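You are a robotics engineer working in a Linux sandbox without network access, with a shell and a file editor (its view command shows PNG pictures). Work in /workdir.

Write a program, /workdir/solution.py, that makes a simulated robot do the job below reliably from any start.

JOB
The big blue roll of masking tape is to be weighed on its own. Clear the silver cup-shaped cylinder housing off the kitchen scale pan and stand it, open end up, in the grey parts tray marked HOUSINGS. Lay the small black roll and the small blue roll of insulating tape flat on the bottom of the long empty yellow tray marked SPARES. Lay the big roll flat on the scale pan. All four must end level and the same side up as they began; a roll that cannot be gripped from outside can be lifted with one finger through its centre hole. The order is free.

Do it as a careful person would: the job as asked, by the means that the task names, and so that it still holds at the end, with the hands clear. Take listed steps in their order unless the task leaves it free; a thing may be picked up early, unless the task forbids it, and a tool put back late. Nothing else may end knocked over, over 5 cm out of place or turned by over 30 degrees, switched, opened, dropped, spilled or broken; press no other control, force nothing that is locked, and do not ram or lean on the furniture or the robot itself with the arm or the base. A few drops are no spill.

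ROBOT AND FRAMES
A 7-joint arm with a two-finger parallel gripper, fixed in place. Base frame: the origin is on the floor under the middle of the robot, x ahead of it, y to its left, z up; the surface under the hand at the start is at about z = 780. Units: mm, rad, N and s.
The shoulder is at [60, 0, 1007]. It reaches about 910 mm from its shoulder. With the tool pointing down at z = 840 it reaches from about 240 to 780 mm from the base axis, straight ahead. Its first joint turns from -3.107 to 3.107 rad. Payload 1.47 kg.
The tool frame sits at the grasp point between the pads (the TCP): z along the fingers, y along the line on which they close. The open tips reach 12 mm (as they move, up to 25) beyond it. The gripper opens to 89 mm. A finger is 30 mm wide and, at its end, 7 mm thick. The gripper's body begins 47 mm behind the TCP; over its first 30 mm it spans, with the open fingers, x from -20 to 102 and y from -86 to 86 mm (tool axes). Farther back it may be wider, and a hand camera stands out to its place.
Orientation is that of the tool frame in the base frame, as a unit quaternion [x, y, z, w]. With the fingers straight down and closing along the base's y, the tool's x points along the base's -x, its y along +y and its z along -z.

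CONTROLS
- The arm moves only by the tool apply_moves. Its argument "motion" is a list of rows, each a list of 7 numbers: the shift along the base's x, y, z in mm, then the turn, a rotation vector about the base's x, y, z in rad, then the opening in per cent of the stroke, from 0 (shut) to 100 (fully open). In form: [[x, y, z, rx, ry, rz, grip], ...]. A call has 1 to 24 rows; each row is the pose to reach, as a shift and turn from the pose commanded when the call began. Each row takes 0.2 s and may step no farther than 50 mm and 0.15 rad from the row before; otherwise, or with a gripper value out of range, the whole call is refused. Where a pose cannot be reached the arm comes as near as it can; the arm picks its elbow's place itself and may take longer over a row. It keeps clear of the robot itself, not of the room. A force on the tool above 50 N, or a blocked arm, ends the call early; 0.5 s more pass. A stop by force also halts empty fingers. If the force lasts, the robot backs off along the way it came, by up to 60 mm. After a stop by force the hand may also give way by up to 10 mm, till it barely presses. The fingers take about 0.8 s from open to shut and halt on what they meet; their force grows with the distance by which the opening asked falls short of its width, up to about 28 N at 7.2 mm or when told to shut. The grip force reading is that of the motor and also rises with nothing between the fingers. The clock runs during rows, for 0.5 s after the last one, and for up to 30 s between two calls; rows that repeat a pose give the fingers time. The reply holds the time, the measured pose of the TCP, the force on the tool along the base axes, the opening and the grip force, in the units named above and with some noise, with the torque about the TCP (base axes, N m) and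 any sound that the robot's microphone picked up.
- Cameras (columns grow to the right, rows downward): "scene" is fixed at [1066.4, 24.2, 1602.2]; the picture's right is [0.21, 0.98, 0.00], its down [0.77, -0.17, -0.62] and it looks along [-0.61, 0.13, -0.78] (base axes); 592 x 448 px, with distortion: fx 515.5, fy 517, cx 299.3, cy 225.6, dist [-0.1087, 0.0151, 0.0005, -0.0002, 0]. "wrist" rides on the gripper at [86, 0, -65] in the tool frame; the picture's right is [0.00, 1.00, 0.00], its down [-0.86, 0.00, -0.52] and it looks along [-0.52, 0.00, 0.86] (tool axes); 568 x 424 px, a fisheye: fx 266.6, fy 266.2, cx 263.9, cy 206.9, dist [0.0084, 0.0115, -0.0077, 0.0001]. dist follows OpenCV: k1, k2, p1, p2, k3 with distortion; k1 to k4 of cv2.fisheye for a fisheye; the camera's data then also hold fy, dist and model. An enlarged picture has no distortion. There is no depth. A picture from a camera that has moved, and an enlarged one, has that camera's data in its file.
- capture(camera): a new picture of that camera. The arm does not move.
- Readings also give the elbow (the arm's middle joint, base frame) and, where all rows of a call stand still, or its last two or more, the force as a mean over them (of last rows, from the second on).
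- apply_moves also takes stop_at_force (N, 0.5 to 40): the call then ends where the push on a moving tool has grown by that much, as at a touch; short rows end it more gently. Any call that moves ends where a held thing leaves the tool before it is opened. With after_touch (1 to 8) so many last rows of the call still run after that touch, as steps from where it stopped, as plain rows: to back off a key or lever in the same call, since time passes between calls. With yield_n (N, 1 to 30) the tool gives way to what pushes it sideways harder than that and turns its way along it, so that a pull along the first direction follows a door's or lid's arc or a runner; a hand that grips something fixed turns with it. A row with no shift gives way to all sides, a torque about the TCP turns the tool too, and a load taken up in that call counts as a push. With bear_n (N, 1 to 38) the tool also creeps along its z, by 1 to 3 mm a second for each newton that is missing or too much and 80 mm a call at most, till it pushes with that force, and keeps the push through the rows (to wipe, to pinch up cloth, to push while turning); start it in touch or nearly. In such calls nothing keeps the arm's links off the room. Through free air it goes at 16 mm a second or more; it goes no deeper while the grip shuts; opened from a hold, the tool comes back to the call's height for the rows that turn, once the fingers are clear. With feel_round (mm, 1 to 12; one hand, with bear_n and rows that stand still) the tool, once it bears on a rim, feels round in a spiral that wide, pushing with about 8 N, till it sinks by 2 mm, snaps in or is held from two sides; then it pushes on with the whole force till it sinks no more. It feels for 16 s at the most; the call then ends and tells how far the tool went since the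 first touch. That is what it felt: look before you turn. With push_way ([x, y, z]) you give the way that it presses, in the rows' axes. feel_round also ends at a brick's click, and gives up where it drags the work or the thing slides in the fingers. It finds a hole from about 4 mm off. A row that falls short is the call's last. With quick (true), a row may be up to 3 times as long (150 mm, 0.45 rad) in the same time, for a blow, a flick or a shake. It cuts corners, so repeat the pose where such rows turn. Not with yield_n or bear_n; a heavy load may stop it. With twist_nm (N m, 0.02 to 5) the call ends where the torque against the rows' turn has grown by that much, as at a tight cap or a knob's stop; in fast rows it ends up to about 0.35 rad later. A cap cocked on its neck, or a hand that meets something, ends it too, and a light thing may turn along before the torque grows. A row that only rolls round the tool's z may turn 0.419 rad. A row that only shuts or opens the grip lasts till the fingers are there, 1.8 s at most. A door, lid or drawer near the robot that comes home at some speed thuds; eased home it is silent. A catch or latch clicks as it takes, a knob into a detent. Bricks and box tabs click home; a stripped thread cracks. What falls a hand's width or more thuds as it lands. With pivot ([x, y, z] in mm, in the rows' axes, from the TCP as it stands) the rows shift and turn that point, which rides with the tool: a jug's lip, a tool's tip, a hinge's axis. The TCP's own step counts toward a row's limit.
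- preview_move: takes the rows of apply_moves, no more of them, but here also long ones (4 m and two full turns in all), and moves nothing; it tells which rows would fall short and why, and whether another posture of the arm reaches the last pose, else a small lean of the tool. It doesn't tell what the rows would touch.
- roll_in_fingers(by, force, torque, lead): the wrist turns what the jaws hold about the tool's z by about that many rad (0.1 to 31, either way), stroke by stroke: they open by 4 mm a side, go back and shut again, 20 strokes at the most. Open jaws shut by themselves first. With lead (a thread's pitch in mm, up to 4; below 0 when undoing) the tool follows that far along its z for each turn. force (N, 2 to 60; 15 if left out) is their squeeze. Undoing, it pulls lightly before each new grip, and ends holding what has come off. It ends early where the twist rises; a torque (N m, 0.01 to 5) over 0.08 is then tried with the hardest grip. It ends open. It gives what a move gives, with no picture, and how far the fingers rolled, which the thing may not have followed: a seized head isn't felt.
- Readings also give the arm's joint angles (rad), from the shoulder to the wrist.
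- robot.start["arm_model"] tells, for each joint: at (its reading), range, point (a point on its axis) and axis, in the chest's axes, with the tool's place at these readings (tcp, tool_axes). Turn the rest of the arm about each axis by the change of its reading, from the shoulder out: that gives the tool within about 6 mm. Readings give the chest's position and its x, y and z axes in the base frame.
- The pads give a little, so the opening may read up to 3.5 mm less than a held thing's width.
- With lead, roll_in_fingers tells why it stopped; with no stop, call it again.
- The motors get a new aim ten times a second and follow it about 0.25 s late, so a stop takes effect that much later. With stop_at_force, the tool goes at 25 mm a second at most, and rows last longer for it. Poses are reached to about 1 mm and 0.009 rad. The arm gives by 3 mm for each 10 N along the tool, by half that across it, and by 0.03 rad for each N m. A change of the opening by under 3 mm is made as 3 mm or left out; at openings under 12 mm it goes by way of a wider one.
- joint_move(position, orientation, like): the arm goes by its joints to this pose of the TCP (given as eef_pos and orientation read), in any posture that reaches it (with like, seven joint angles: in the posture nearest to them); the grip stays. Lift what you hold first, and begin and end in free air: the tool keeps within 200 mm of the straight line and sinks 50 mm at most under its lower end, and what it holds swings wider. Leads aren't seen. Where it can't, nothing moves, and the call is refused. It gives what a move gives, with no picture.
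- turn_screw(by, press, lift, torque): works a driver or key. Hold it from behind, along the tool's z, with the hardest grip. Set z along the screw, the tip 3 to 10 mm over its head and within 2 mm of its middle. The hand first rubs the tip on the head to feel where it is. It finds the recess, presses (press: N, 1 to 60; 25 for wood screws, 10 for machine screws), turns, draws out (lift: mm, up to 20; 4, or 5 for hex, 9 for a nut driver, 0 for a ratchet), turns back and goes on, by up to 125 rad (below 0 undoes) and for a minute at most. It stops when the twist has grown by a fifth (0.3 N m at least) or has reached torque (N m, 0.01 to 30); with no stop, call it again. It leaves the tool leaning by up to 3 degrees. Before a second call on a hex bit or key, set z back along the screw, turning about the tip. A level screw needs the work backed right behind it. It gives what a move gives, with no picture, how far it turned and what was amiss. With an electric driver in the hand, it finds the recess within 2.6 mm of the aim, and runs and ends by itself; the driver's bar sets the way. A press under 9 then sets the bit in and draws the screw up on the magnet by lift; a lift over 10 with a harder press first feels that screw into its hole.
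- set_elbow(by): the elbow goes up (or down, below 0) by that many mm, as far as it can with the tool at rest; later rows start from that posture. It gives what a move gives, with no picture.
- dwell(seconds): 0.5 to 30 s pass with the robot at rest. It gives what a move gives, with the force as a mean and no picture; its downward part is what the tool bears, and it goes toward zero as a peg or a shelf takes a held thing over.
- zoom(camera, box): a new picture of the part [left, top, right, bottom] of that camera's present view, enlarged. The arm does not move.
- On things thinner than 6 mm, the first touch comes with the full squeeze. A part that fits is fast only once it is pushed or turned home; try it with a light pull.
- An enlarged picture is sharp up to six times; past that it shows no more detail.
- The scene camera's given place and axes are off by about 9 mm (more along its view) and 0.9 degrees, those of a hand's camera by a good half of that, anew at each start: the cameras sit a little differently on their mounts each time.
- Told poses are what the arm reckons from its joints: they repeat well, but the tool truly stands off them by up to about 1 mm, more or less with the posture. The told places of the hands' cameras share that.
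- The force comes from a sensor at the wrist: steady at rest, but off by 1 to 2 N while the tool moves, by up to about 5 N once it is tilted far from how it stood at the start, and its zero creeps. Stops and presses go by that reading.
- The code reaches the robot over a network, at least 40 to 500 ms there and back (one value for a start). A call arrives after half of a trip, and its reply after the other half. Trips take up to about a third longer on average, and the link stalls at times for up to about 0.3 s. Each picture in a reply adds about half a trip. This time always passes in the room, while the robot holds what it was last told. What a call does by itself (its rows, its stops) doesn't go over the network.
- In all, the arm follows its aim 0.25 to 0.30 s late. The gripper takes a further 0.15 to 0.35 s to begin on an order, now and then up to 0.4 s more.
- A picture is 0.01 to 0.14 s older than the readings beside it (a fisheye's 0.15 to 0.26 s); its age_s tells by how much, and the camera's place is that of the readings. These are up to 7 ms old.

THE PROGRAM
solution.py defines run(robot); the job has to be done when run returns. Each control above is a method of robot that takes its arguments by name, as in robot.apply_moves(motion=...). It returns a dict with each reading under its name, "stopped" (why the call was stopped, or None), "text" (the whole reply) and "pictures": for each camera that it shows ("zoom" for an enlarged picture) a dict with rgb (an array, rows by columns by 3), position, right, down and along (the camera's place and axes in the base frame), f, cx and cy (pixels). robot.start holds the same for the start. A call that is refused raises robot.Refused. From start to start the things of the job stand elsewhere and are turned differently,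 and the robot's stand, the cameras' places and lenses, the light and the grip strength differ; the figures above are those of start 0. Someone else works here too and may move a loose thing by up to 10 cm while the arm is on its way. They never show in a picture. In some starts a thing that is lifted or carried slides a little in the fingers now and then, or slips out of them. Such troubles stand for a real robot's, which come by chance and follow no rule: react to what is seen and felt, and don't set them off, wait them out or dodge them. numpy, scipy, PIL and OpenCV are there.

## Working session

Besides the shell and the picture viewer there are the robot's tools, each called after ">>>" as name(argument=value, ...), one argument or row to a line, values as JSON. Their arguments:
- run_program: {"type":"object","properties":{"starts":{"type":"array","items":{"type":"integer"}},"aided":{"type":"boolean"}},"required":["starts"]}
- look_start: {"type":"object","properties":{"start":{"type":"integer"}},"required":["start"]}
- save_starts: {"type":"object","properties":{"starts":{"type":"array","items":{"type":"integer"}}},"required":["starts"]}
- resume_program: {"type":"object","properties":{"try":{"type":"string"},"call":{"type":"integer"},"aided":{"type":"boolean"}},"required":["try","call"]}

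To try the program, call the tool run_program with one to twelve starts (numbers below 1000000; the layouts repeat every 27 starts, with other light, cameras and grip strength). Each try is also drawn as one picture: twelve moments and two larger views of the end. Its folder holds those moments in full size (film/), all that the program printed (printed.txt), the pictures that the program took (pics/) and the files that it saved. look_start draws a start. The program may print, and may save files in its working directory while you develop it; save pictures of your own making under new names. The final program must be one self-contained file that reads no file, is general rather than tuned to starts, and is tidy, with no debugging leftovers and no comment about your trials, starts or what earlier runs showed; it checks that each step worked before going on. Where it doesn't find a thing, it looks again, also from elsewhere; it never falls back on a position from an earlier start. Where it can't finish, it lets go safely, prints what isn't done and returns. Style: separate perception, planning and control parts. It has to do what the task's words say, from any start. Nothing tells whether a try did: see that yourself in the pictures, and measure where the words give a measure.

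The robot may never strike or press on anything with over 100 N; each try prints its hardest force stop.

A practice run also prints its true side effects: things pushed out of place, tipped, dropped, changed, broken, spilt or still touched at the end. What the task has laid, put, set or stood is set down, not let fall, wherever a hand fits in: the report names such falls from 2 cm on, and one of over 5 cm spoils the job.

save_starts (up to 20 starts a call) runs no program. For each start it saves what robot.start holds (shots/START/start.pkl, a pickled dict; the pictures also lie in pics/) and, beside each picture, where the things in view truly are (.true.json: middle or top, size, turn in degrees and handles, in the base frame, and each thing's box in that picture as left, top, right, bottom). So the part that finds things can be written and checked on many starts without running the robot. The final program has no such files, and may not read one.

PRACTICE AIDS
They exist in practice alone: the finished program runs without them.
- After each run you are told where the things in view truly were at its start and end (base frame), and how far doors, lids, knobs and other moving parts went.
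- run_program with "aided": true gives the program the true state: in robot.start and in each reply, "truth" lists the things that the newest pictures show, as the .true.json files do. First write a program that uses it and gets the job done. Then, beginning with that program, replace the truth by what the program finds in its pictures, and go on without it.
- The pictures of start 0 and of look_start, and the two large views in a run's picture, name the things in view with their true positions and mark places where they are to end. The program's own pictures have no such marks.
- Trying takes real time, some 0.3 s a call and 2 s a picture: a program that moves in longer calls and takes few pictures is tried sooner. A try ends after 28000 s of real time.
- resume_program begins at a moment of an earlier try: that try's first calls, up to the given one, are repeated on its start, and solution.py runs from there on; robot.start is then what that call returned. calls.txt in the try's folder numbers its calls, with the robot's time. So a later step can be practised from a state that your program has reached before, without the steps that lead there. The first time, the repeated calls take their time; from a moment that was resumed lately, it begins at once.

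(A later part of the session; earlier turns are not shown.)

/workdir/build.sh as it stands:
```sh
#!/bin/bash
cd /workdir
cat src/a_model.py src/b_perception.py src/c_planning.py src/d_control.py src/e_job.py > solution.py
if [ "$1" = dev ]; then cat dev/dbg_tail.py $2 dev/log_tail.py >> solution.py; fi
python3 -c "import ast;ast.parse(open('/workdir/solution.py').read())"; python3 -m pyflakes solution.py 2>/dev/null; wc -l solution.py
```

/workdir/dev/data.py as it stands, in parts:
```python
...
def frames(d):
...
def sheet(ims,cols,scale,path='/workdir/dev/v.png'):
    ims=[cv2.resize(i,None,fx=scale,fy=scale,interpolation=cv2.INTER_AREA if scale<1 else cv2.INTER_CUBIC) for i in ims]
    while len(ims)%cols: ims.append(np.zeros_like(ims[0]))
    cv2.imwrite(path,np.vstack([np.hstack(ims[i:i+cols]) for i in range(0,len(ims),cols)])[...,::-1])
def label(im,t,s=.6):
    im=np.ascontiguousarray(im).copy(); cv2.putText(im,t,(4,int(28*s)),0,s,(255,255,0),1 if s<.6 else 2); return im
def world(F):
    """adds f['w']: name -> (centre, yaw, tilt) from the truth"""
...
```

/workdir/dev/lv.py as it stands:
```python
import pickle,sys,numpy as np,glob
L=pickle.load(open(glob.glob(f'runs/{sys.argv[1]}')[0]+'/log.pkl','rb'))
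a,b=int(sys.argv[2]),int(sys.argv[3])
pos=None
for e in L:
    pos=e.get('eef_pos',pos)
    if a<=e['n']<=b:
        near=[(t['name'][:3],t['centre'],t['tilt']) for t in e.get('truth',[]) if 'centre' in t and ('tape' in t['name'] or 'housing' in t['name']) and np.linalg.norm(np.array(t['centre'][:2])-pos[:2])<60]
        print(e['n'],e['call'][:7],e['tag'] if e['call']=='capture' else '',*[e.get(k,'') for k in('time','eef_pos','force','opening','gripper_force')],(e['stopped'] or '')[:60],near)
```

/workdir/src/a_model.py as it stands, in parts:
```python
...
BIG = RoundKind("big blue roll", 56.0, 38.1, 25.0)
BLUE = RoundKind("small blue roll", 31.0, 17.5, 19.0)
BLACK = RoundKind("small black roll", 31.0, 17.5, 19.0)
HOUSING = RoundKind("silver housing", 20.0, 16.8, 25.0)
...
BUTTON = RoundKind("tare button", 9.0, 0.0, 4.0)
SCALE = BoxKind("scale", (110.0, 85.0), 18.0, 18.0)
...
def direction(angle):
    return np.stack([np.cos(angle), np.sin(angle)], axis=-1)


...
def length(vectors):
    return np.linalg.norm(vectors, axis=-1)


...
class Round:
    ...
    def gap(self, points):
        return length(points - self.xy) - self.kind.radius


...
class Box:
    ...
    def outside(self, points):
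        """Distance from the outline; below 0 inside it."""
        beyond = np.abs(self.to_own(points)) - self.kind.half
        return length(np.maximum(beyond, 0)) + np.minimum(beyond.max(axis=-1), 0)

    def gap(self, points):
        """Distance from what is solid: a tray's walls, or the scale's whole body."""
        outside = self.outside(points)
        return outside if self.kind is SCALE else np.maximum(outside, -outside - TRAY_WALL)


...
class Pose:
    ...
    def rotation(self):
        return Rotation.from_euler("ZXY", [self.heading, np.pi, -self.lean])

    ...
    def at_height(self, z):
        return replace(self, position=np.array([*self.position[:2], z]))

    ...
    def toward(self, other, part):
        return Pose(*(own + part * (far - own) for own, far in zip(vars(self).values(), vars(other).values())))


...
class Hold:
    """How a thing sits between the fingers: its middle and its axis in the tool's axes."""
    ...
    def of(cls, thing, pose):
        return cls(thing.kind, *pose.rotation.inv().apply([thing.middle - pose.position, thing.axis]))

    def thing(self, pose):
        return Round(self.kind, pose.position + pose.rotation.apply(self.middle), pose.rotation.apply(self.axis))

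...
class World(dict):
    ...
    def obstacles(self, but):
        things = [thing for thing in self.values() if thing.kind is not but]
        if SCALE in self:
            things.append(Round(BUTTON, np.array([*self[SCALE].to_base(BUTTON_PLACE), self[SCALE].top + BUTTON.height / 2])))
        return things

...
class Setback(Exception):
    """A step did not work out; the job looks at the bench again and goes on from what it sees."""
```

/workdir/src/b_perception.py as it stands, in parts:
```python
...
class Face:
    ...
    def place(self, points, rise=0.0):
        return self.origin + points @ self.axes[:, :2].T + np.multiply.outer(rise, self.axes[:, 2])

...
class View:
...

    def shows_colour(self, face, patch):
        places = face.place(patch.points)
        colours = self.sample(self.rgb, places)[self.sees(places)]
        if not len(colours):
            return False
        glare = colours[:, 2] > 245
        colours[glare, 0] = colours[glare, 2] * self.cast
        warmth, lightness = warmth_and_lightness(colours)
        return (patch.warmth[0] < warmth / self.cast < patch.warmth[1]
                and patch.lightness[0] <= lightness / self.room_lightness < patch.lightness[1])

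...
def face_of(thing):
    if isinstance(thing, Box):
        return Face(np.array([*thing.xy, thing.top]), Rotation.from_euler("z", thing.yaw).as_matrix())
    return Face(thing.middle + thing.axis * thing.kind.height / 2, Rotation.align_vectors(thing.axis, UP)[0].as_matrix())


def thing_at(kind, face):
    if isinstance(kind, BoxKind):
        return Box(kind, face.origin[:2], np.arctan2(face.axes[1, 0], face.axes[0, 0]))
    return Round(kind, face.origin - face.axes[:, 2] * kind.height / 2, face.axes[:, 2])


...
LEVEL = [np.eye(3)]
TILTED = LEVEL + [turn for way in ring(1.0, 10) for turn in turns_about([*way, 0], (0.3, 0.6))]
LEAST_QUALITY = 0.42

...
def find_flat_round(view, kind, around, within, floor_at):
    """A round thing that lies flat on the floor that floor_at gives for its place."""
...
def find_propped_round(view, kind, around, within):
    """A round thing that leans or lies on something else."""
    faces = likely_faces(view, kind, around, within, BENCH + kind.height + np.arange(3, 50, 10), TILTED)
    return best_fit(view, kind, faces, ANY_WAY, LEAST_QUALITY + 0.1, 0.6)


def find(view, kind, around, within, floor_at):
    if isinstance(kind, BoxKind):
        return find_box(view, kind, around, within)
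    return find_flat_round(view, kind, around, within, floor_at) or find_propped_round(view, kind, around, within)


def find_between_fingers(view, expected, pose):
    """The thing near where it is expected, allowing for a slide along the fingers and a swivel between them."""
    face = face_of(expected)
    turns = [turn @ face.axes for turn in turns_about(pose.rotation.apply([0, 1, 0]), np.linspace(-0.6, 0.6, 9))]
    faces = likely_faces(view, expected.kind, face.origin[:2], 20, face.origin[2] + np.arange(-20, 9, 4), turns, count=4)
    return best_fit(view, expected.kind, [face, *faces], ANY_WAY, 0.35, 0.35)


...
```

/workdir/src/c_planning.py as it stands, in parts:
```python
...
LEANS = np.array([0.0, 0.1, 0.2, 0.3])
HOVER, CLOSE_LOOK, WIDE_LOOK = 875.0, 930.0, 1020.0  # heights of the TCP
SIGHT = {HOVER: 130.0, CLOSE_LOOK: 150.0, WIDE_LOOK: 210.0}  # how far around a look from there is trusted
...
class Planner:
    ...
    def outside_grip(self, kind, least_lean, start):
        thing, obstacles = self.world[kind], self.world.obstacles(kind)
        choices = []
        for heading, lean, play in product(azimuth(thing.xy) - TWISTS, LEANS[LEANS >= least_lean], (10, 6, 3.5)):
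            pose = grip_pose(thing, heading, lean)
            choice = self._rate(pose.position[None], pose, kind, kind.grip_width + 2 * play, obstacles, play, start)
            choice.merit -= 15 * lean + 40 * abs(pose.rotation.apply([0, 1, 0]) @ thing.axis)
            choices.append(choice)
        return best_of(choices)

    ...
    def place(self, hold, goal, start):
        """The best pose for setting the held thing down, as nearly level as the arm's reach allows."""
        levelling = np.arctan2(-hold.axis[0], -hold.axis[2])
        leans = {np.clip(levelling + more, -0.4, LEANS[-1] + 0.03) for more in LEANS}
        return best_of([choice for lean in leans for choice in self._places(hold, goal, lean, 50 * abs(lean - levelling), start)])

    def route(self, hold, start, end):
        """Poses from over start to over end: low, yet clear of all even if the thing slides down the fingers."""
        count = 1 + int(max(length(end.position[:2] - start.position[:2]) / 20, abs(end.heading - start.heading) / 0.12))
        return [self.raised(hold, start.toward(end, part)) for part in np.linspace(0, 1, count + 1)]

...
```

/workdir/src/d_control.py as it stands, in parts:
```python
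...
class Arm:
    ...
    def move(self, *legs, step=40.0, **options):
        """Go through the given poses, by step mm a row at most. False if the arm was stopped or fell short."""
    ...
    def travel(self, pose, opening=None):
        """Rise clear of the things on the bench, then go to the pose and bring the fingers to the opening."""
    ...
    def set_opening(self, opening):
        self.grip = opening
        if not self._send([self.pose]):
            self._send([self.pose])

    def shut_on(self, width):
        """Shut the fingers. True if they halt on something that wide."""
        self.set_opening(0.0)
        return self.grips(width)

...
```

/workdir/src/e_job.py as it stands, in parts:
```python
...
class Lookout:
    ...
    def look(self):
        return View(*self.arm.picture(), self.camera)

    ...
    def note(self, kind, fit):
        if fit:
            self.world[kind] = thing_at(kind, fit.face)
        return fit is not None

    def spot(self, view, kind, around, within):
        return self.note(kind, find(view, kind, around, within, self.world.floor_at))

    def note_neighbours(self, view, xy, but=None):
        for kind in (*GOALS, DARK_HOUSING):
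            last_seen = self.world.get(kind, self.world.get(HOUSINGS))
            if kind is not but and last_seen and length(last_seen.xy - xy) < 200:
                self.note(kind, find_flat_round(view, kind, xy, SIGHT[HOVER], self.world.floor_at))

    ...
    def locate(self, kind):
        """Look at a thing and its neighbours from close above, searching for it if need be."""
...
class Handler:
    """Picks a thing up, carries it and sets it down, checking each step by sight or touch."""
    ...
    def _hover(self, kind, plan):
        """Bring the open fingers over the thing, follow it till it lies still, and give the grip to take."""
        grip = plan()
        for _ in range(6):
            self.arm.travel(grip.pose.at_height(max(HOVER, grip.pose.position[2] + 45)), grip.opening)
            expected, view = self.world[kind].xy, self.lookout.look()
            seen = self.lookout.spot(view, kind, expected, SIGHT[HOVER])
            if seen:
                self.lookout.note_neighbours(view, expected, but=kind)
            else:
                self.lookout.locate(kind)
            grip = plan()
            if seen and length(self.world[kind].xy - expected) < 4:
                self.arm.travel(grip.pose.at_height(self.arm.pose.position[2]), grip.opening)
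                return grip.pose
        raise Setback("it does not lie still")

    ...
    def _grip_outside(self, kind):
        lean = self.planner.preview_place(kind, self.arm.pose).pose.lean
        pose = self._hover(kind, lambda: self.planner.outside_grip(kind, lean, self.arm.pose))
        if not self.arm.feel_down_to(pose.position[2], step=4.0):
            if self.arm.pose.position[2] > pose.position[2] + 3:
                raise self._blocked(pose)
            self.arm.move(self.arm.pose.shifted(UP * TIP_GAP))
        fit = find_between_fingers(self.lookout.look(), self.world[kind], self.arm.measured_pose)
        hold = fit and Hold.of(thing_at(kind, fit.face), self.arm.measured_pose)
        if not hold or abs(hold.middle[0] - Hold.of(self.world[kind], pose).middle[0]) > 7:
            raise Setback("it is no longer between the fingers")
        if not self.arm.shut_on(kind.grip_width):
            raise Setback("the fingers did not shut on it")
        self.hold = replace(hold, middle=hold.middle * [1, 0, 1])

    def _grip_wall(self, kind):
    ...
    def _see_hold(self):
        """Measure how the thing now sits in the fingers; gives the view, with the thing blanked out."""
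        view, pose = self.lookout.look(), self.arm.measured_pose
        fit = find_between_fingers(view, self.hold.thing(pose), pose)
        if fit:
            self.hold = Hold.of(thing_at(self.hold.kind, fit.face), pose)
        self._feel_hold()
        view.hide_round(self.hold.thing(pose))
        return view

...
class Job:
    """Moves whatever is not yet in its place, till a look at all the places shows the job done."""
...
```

```bash
cd /workdir; sed -n 14,40p runs/010_start4/notes.txt | cut -c1-150; grep -E '^\[1[12][0-9]\]' runs/010_start23/notes.txt | cut -c1-150; python3 dev/lv.py 010_start4 40 44 | cut -c1-220; cd dev; cat > show.py <<'E'
import sys
from data import *
ims=[]
for a in sys.argv[1:]:
    r,ns=a.split(':'); F=frames(glob.glob('/workdir/runs/'+r)[0])
    for n in map(int,ns.split(',')):
        f=min(F,key=lambda f:abs(f['n']-n)); ims.append(label(f['pic']['rgb'],f"{r} {f['n']} {f['tag']}",.5))
        if f['truth']: print(r,f['n'],[(t['name'][:5],t['centre'],t['tilt']) for t in f['truth'] if t['name'] in('cylinder housing','insulating tape','masking tape')])
sheet(ims,min(3,len(ims)),.8 if len(ims)>2 else 1)
E
python3 show.py 010_start4:45,49,55,58,61 010_start23:121
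```

```text
[22] note SPARES tray: None
[25] note SPARES tray: ('q0.79 sh0.93', [464.8, -97.0, 804.0], 64.3)
[25] survey : {'big blue roll': [519.6, 400.4], 'small black roll': [515.7, 216.9], 'small blue roll': [519.1, 400.8], 'scale': [519.7, 179.8], 'silve
[28] note HOUSINGS tray: ('q0.74 sh1.00', [715.4, 65.7, 802.0], 89.7)
[28] note black housing: ('q0.58 sh1.00', [692.0, 18.3, 808.0], 0.0)
[31] note silver housing: ('q0.74 sh1.00', [540.9, 159.6, 823.0], 0.0)
[31] note small black roll: ('q0.93 sh0.61', [518.7, 214.8, 817.0], 0.0)
[34] note silver housing: ('q0.70 sh1.00', [540.8, 160.8, 823.0], 0.0)
[34] note small black roll: ('q0.92 sh1.00', [518.4, 215.8, 817.0], 0.0)
[35] _hover silver housing: ([540.8, 160.8, 824.3], 'twist -1.31 lean 0.00 op 60')
[39] _grip_outside silver housing: ([1.8, -0.0, 14.4], 'depth 21.8 tilt 4.0 op 40.0')
[42] _see_hold : ([1.7, -0.0, 13.6], 'depth 22.6 tilt 1.5 op 40.0')
[47] back_off : 
[50] note silver housing: ('q0.42 sh1.00', [652.2, 126.7, 805.0], 0.0)
[50] note small black roll: None
[50] note black housing: ('q0.52 sh1.00', [692.4, 18.0, 808.0], 0.0)
[53] note HOUSINGS tray: ('q0.73 sh1.00', [717.5, 65.3, 802.0], 88.4)
[53] note silver housing: None
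[53] note black housing: ('q0.53 sh1.00', [692.7, 18.4, 808.0], 0.0)
[56] note silver housing: None
[59] note silver housing: ('q0.79 sh1.00', [652.1, 127.5, 812.9], 40.2)
[59] note small black roll: None
[59] note black housing: ('q0.51 sh1.00', [692.2, 17.8, 808.0], 0.0)
[62] note silver housing: None
[65] note silver housing: ('q0.75 sh1.00', [652.1, 127.7, 813.0], 40.2)
[65] note small black roll: None
[65] note black housing: ('q0.52 sh1.00', [692.3, 18.0, 808.0], 0.0)
[111] _grip_outside small blue roll: ([-0.4, 0.0, 13.6], 'depth 16.2 tilt 0.2 op 61.6')
[114] _see_hold : ([-0.5, -0.4, 13.7], 'depth 16.1 tilt 0.3 op 61.6')
[119] back_off : 
[122] note small blue roll: None
[125] note small blue roll: None
[128] note small blue roll: ('q0.79 sh1.00', [555.9, 411.6, 799.0], 0.0)
40 apply_m  64.8 [540.0, 160.3, 867.6] [-0.1, 0.0, -0.4] 40.0 27.5  [('cyl', [540.0, 160.0, 853.0], 0), ('ins', [518.0, 215.0, 807.0], 0)]
41 dwell  65.8 [540.2, 160.1, 867.6] [-0.1, -0.1, -0.7] 40.0 27.1  [('cyl', [540.0, 159.0, 853.0], 0), ('ins', [518.0, 215.0, 807.0], 0)]
42 capture _see_hold        [('cyl', [540.0, 159.0, 853.0], 0), ('ins', [518.0, 215.0, 807.0], 0)]
43 apply_m  68.7 [670.6, 107.2, 853.9] [0.4, 0.0, 0.1] 4.8 2.0 stopped in row 9: the held thing left the tool; the commande [('cyl', [645.0, 126.0, 802.0], 39)]
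44 dwell  69.8 [670.1, 107.2, 853.8] [-0.1, 0.1, 0.1] 0.0 22.7  [('cyl', [645.0, 126.0, 802.0], 39)]
010_start4 45 [('cylin', [645.0, 126.0, 802.0], 39), ('insul', [518.0, 215.0, 807.0], 0), ('insul', [520.0, 400.0, 789.0], 0), ('maski', [520.0, 400.0, 792.0], 0), ('cylin', [693.0, 18.0, 796.0], 0)]
010_start4 50 [('cylin', [645.0, 126.0, 802.0], 39), ('insul', [518.0, 215.0, 807.0], 0), ('insul', [520.0, 400.0, 789.0], 0), ('maski', [520.0, 400.0, 792.0], 0), ('cylin', [693.0, 18.0, 796.0], 0)]
010_start4 56 [('cylin', [645.0, 126.0, 802.0], 39), ('insul', [518.0, 215.0, 807.0], 0), ('insul', [520.0, 400.0, 789.0], 0), ('maski', [520.0, 400.0, 792.0], 0), ('cylin', [693.0, 18.0, 796.0], 0)]
010_start4 59 [('cylin', [645.0, 126.0, 802.0], 39), ('insul', [518.0, 215.0, 807.0], 0), ('insul', [520.0, 400.0, 789.0], 0), ('maski', [520.0, 400.0, 792.0], 0), ('cylin', [693.0, 18.0, 796.0], 0)]
010_start4 62 [('cylin', [645.0, 126.0, 802.0], 39), ('insul', [518.0, 215.0, 807.0], 0), ('insul', [520.0, 400.0, 789.0], 0), ('maski', [520.0, 400.0, 792.0], 0), ('cylin', [693.0, 18.0, 796.0], 0)]
010_start23 122 [('cylin', [762.0, 185.0, 796.0], 0), ('insul', [517.0, 57.0, 793.0], 0), ('insul', [556.0, 412.0, 789.0], 0), ('maski', [587.0, 280.0, 810.0], 0), ('cylin', [742.0, 118.0, 796.0], 0)]
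```

View /workdir/dev/v.png

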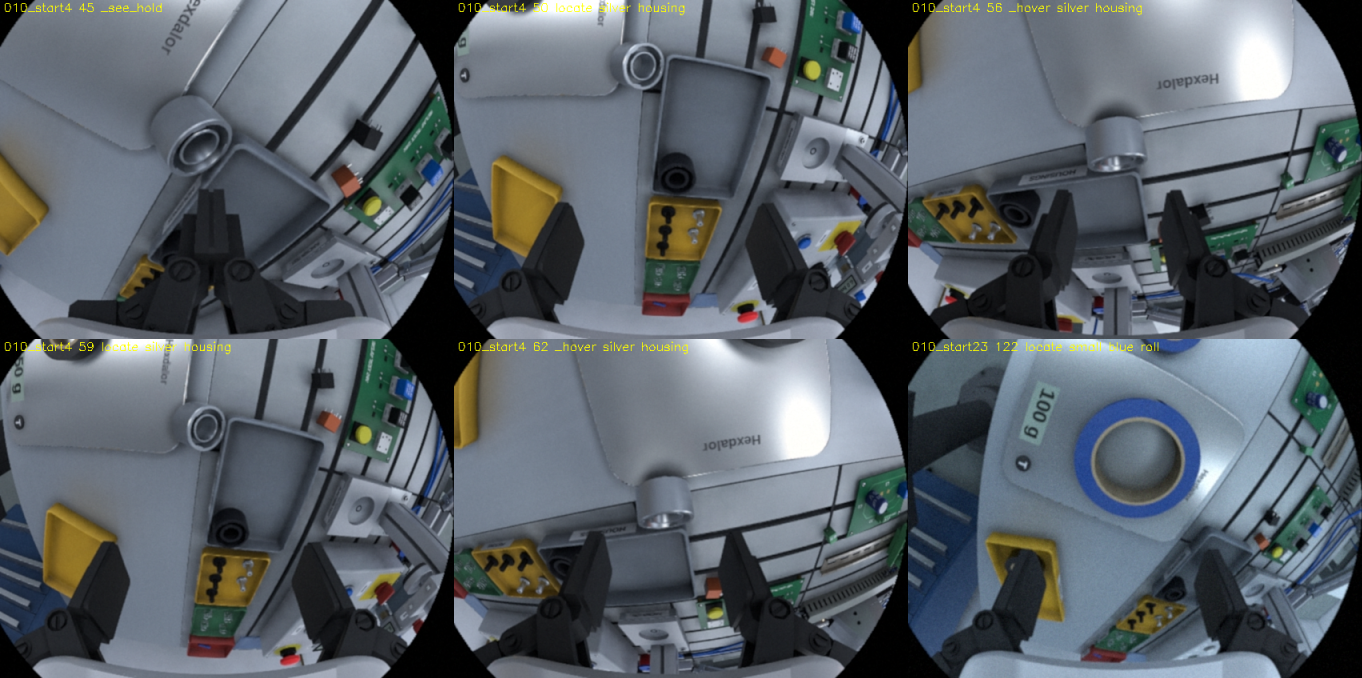

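```bash
cd /workdir; python3 - <<'E'
def sub(path,*pairs):
    s=open(path).read()
    for a,b in zip(pairs[::2],pairs[1::2]):
        assert s.count(a)==1,(path,a,s.count(a)); s=s.replace(a,b)
    open(path,'w').write(s)
import inspect
open('dev/ed.py','w').write('''def sub(path,*pairs):
    s=open(path).read()
    for a,b in zip(pairs[::2],pairs[1::2]):
        assert s.count(a)==1,(path,a,s.count(a)); s=s.replace(a,b)
    open(path,'w').write(s)
''')
sub('src/b_perception.py',
'''    return find_flat_round(view, kind, around, within, floor_at) or find_propped_round(view, kind, around, within)
''','''    flat = find_flat_round(view, kind, around, within, floor_at)
    if flat and flat.quality > SURE_QUALITY:
        return flat
    propped = find_propped_round(view, kind, around, within)
    return propped if flat is None or (propped and flat.quality < 0.8 * propped.quality) else flat
''',
'LEAST_QUALITY = 0.42','LEAST_QUALITY, SURE_QUALITY = 0.42, 0.65',
'''    def shows_colour(''','''    def faces(self, thing):
        """Whether a round thing's top is turned to the camera enough to be measured."""
        to_eye = self.eye - face_of(thing).origin
        return thing.axis @ to_eye > 0.45 * length(to_eye)

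    def shows_colour(''',
"(0.3, 0.6))]","(0.3, 0.6, 0.9))]")
sub('src/c_planning.py',
'''        leans = {np.clip(levelling + more, -0.4, LEANS[-1] + 0.03) for more in LEANS}
''','''        leans = np.arange(np.clip(levelling, -0.4, LEANS[-1]), LEANS[-1] + 0.05, 0.1)
''',
'''            choice.merit -= 15 * lean + 40 * abs(pose.rotation.apply([0, 1, 0]) @ thing.axis)
''','''            to_camera, askew, _ = Hold.of(thing, pose).axis
            choice.merit += 5 * to_camera - 15 * lean - 40 * abs(askew)
''')
sub('src/e_job.py',
'''length(last_seen.xy - xy) < 200:
                self.note(kind, find_flat_round(view, kind, xy, SIGHT[HOVER], self.world.floor_at))''','''length(last_seen.xy - xy) < SIGHT[CLOSE_LOOK]:
                self.spot(view, kind, xy, SIGHT[HOVER])''',
'''        grip = plan()
        for _ in range(6):
            self.arm.travel(grip.pose.at_height(max(HOVER, grip.pose.position[2] + 45)), grip.opening)
            expected, view = self.world[kind].xy, self.lookout.look()
            seen = self.lookout.spot(view, kind, expected, SIGHT[HOVER])
            if seen:
                self.lookout.note_neighbours(view, expected, but=kind)
            else:
                self.lookout.locate(kind)
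            grip = plan()
            if seen and length(self.world[kind].xy - expected) < 4:
                self.arm.travel(grip.pose.at_height(self.arm.pose.position[2]), grip.opening)
                return grip.pose
''','''        lies_still = False
        for _ in range(7):
            grip = plan()
            self.arm.travel(grip.pose.at_height(max(HOVER, grip.pose.position[2] + 45)), grip.opening)
            if lies_still:
                return grip.pose
            expected, view = self.world[kind].xy, self.lookout.look()
            if self.lookout.spot(view, kind, expected, SIGHT[HOVER]):
                self.lookout.note_neighbours(view, expected, but=kind)
            else:
                self.lookout.locate(kind)
            lies_still = length(self.world[kind].xy - expected) < 4
''',
'''        fit = find_between_fingers(self.lookout.look(), self.world[kind], self.arm.measured_pose)
        hold = fit and Hold.of(thing_at(kind, fit.face), self.arm.measured_pose)
        if not hold or abs(hold.middle[0] - Hold.of(self.world[kind], pose).middle[0]) > 7:
            raise Setback("it is no longer between the fingers")
        if not self.arm.shut_on(kind.grip_width):
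            raise Setback("the fingers did not shut on it")
        self.hold = replace(hold, middle=hold.middle * [1, 0, 1])
''','''        expected, view = self.world[kind], self.lookout.look()
        if view.faces(expected):
            seen = self.lookout.note(kind, find_between_fingers(view, expected, pose))
            if not seen or abs((self.world[kind].xy - expected.xy) @ direction(pose.heading)) > 7:
                raise Setback("it is no longer between the fingers")
        if not self.arm.shut_on(kind.grip_width):
            raise Setback("the fingers did not shut on it")
        self.hold = Hold.of(self.world[kind], self.arm.measured_pose)
        self.hold.middle[1] = 0.0
''',
'''        fit = find_between_fingers(view, self.hold.thing(pose), pose)
        if fit:''','''        fit = view.faces(self.hold.thing(pose)) and find_between_fingers(view, self.hold.thing(pose), pose)
        if fit:''')
E
cat > dev/drop_tail.py <<'E'

DROPS={HOUSING:3,BLACK:2,BLUE:2,BIG:1}
_co=Handler._carry_over
_rng=[None]
def _drop(s,goal):
    if _rng[0] is None: _rng[0]=np.random.default_rng(int(s.arm.robot.start['pictures']['wrist']['rgb'].sum())+SEED)
    k=s.hold.kind
    if DROPS[k]>0 and s.hold.thing(s.arm.pose).tilt<.2:
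        pose=s.planner.place(s.hold,goal,s.arm.pose).pose; st=s.arm.pose
        cand=[st.toward(pose,p) for p in np.linspace(0,1,80)]
        def bad(p):
            t=s.hold.thing(p)
            return any((abs(o.outside(t.xy))<k.radius*.9 and (o.kind is not SCALE or o.outside(t.xy)>-3)) if isinstance(o,Box) else o.gap(t.xy)<k.radius-3 for o in s.world.obstacles(k) if o.kind is not BUTTON)
        cand=[p for p in cand if bad(p)]
        if cand:
            DROPS[k]-=1; p=cand[_rng[0].integers(len(cand))]
            s.arm.move(*s.planner.route(s.hold,st,p),step=30); t=s.hold.thing(s.arm.pose)
            s.arm.set_opening(s.arm.opening+5); r=s.arm.robot.dwell(seconds=1.5); s.arm.set_opening(0)
            nm={HOUSING:'cylinder housing',BIG:'masking tape'}.get(k,'insulating tape')
            T=[x for x in r['truth'] if x['name']==nm][int(k is BLUE)]
            print('  [%d] DROP'%s.arm.robot.n,k.name,np.round(t.middle),'->',T['centre'],T['tilt'])
            s._see_hold()
    return _co(s,goal)
Handler._carry_over=_drop
Job.TRIES=9
SEED=0
E
bash build.sh dev dev/drop_tail.py
```

```text
1341 solution.py
```

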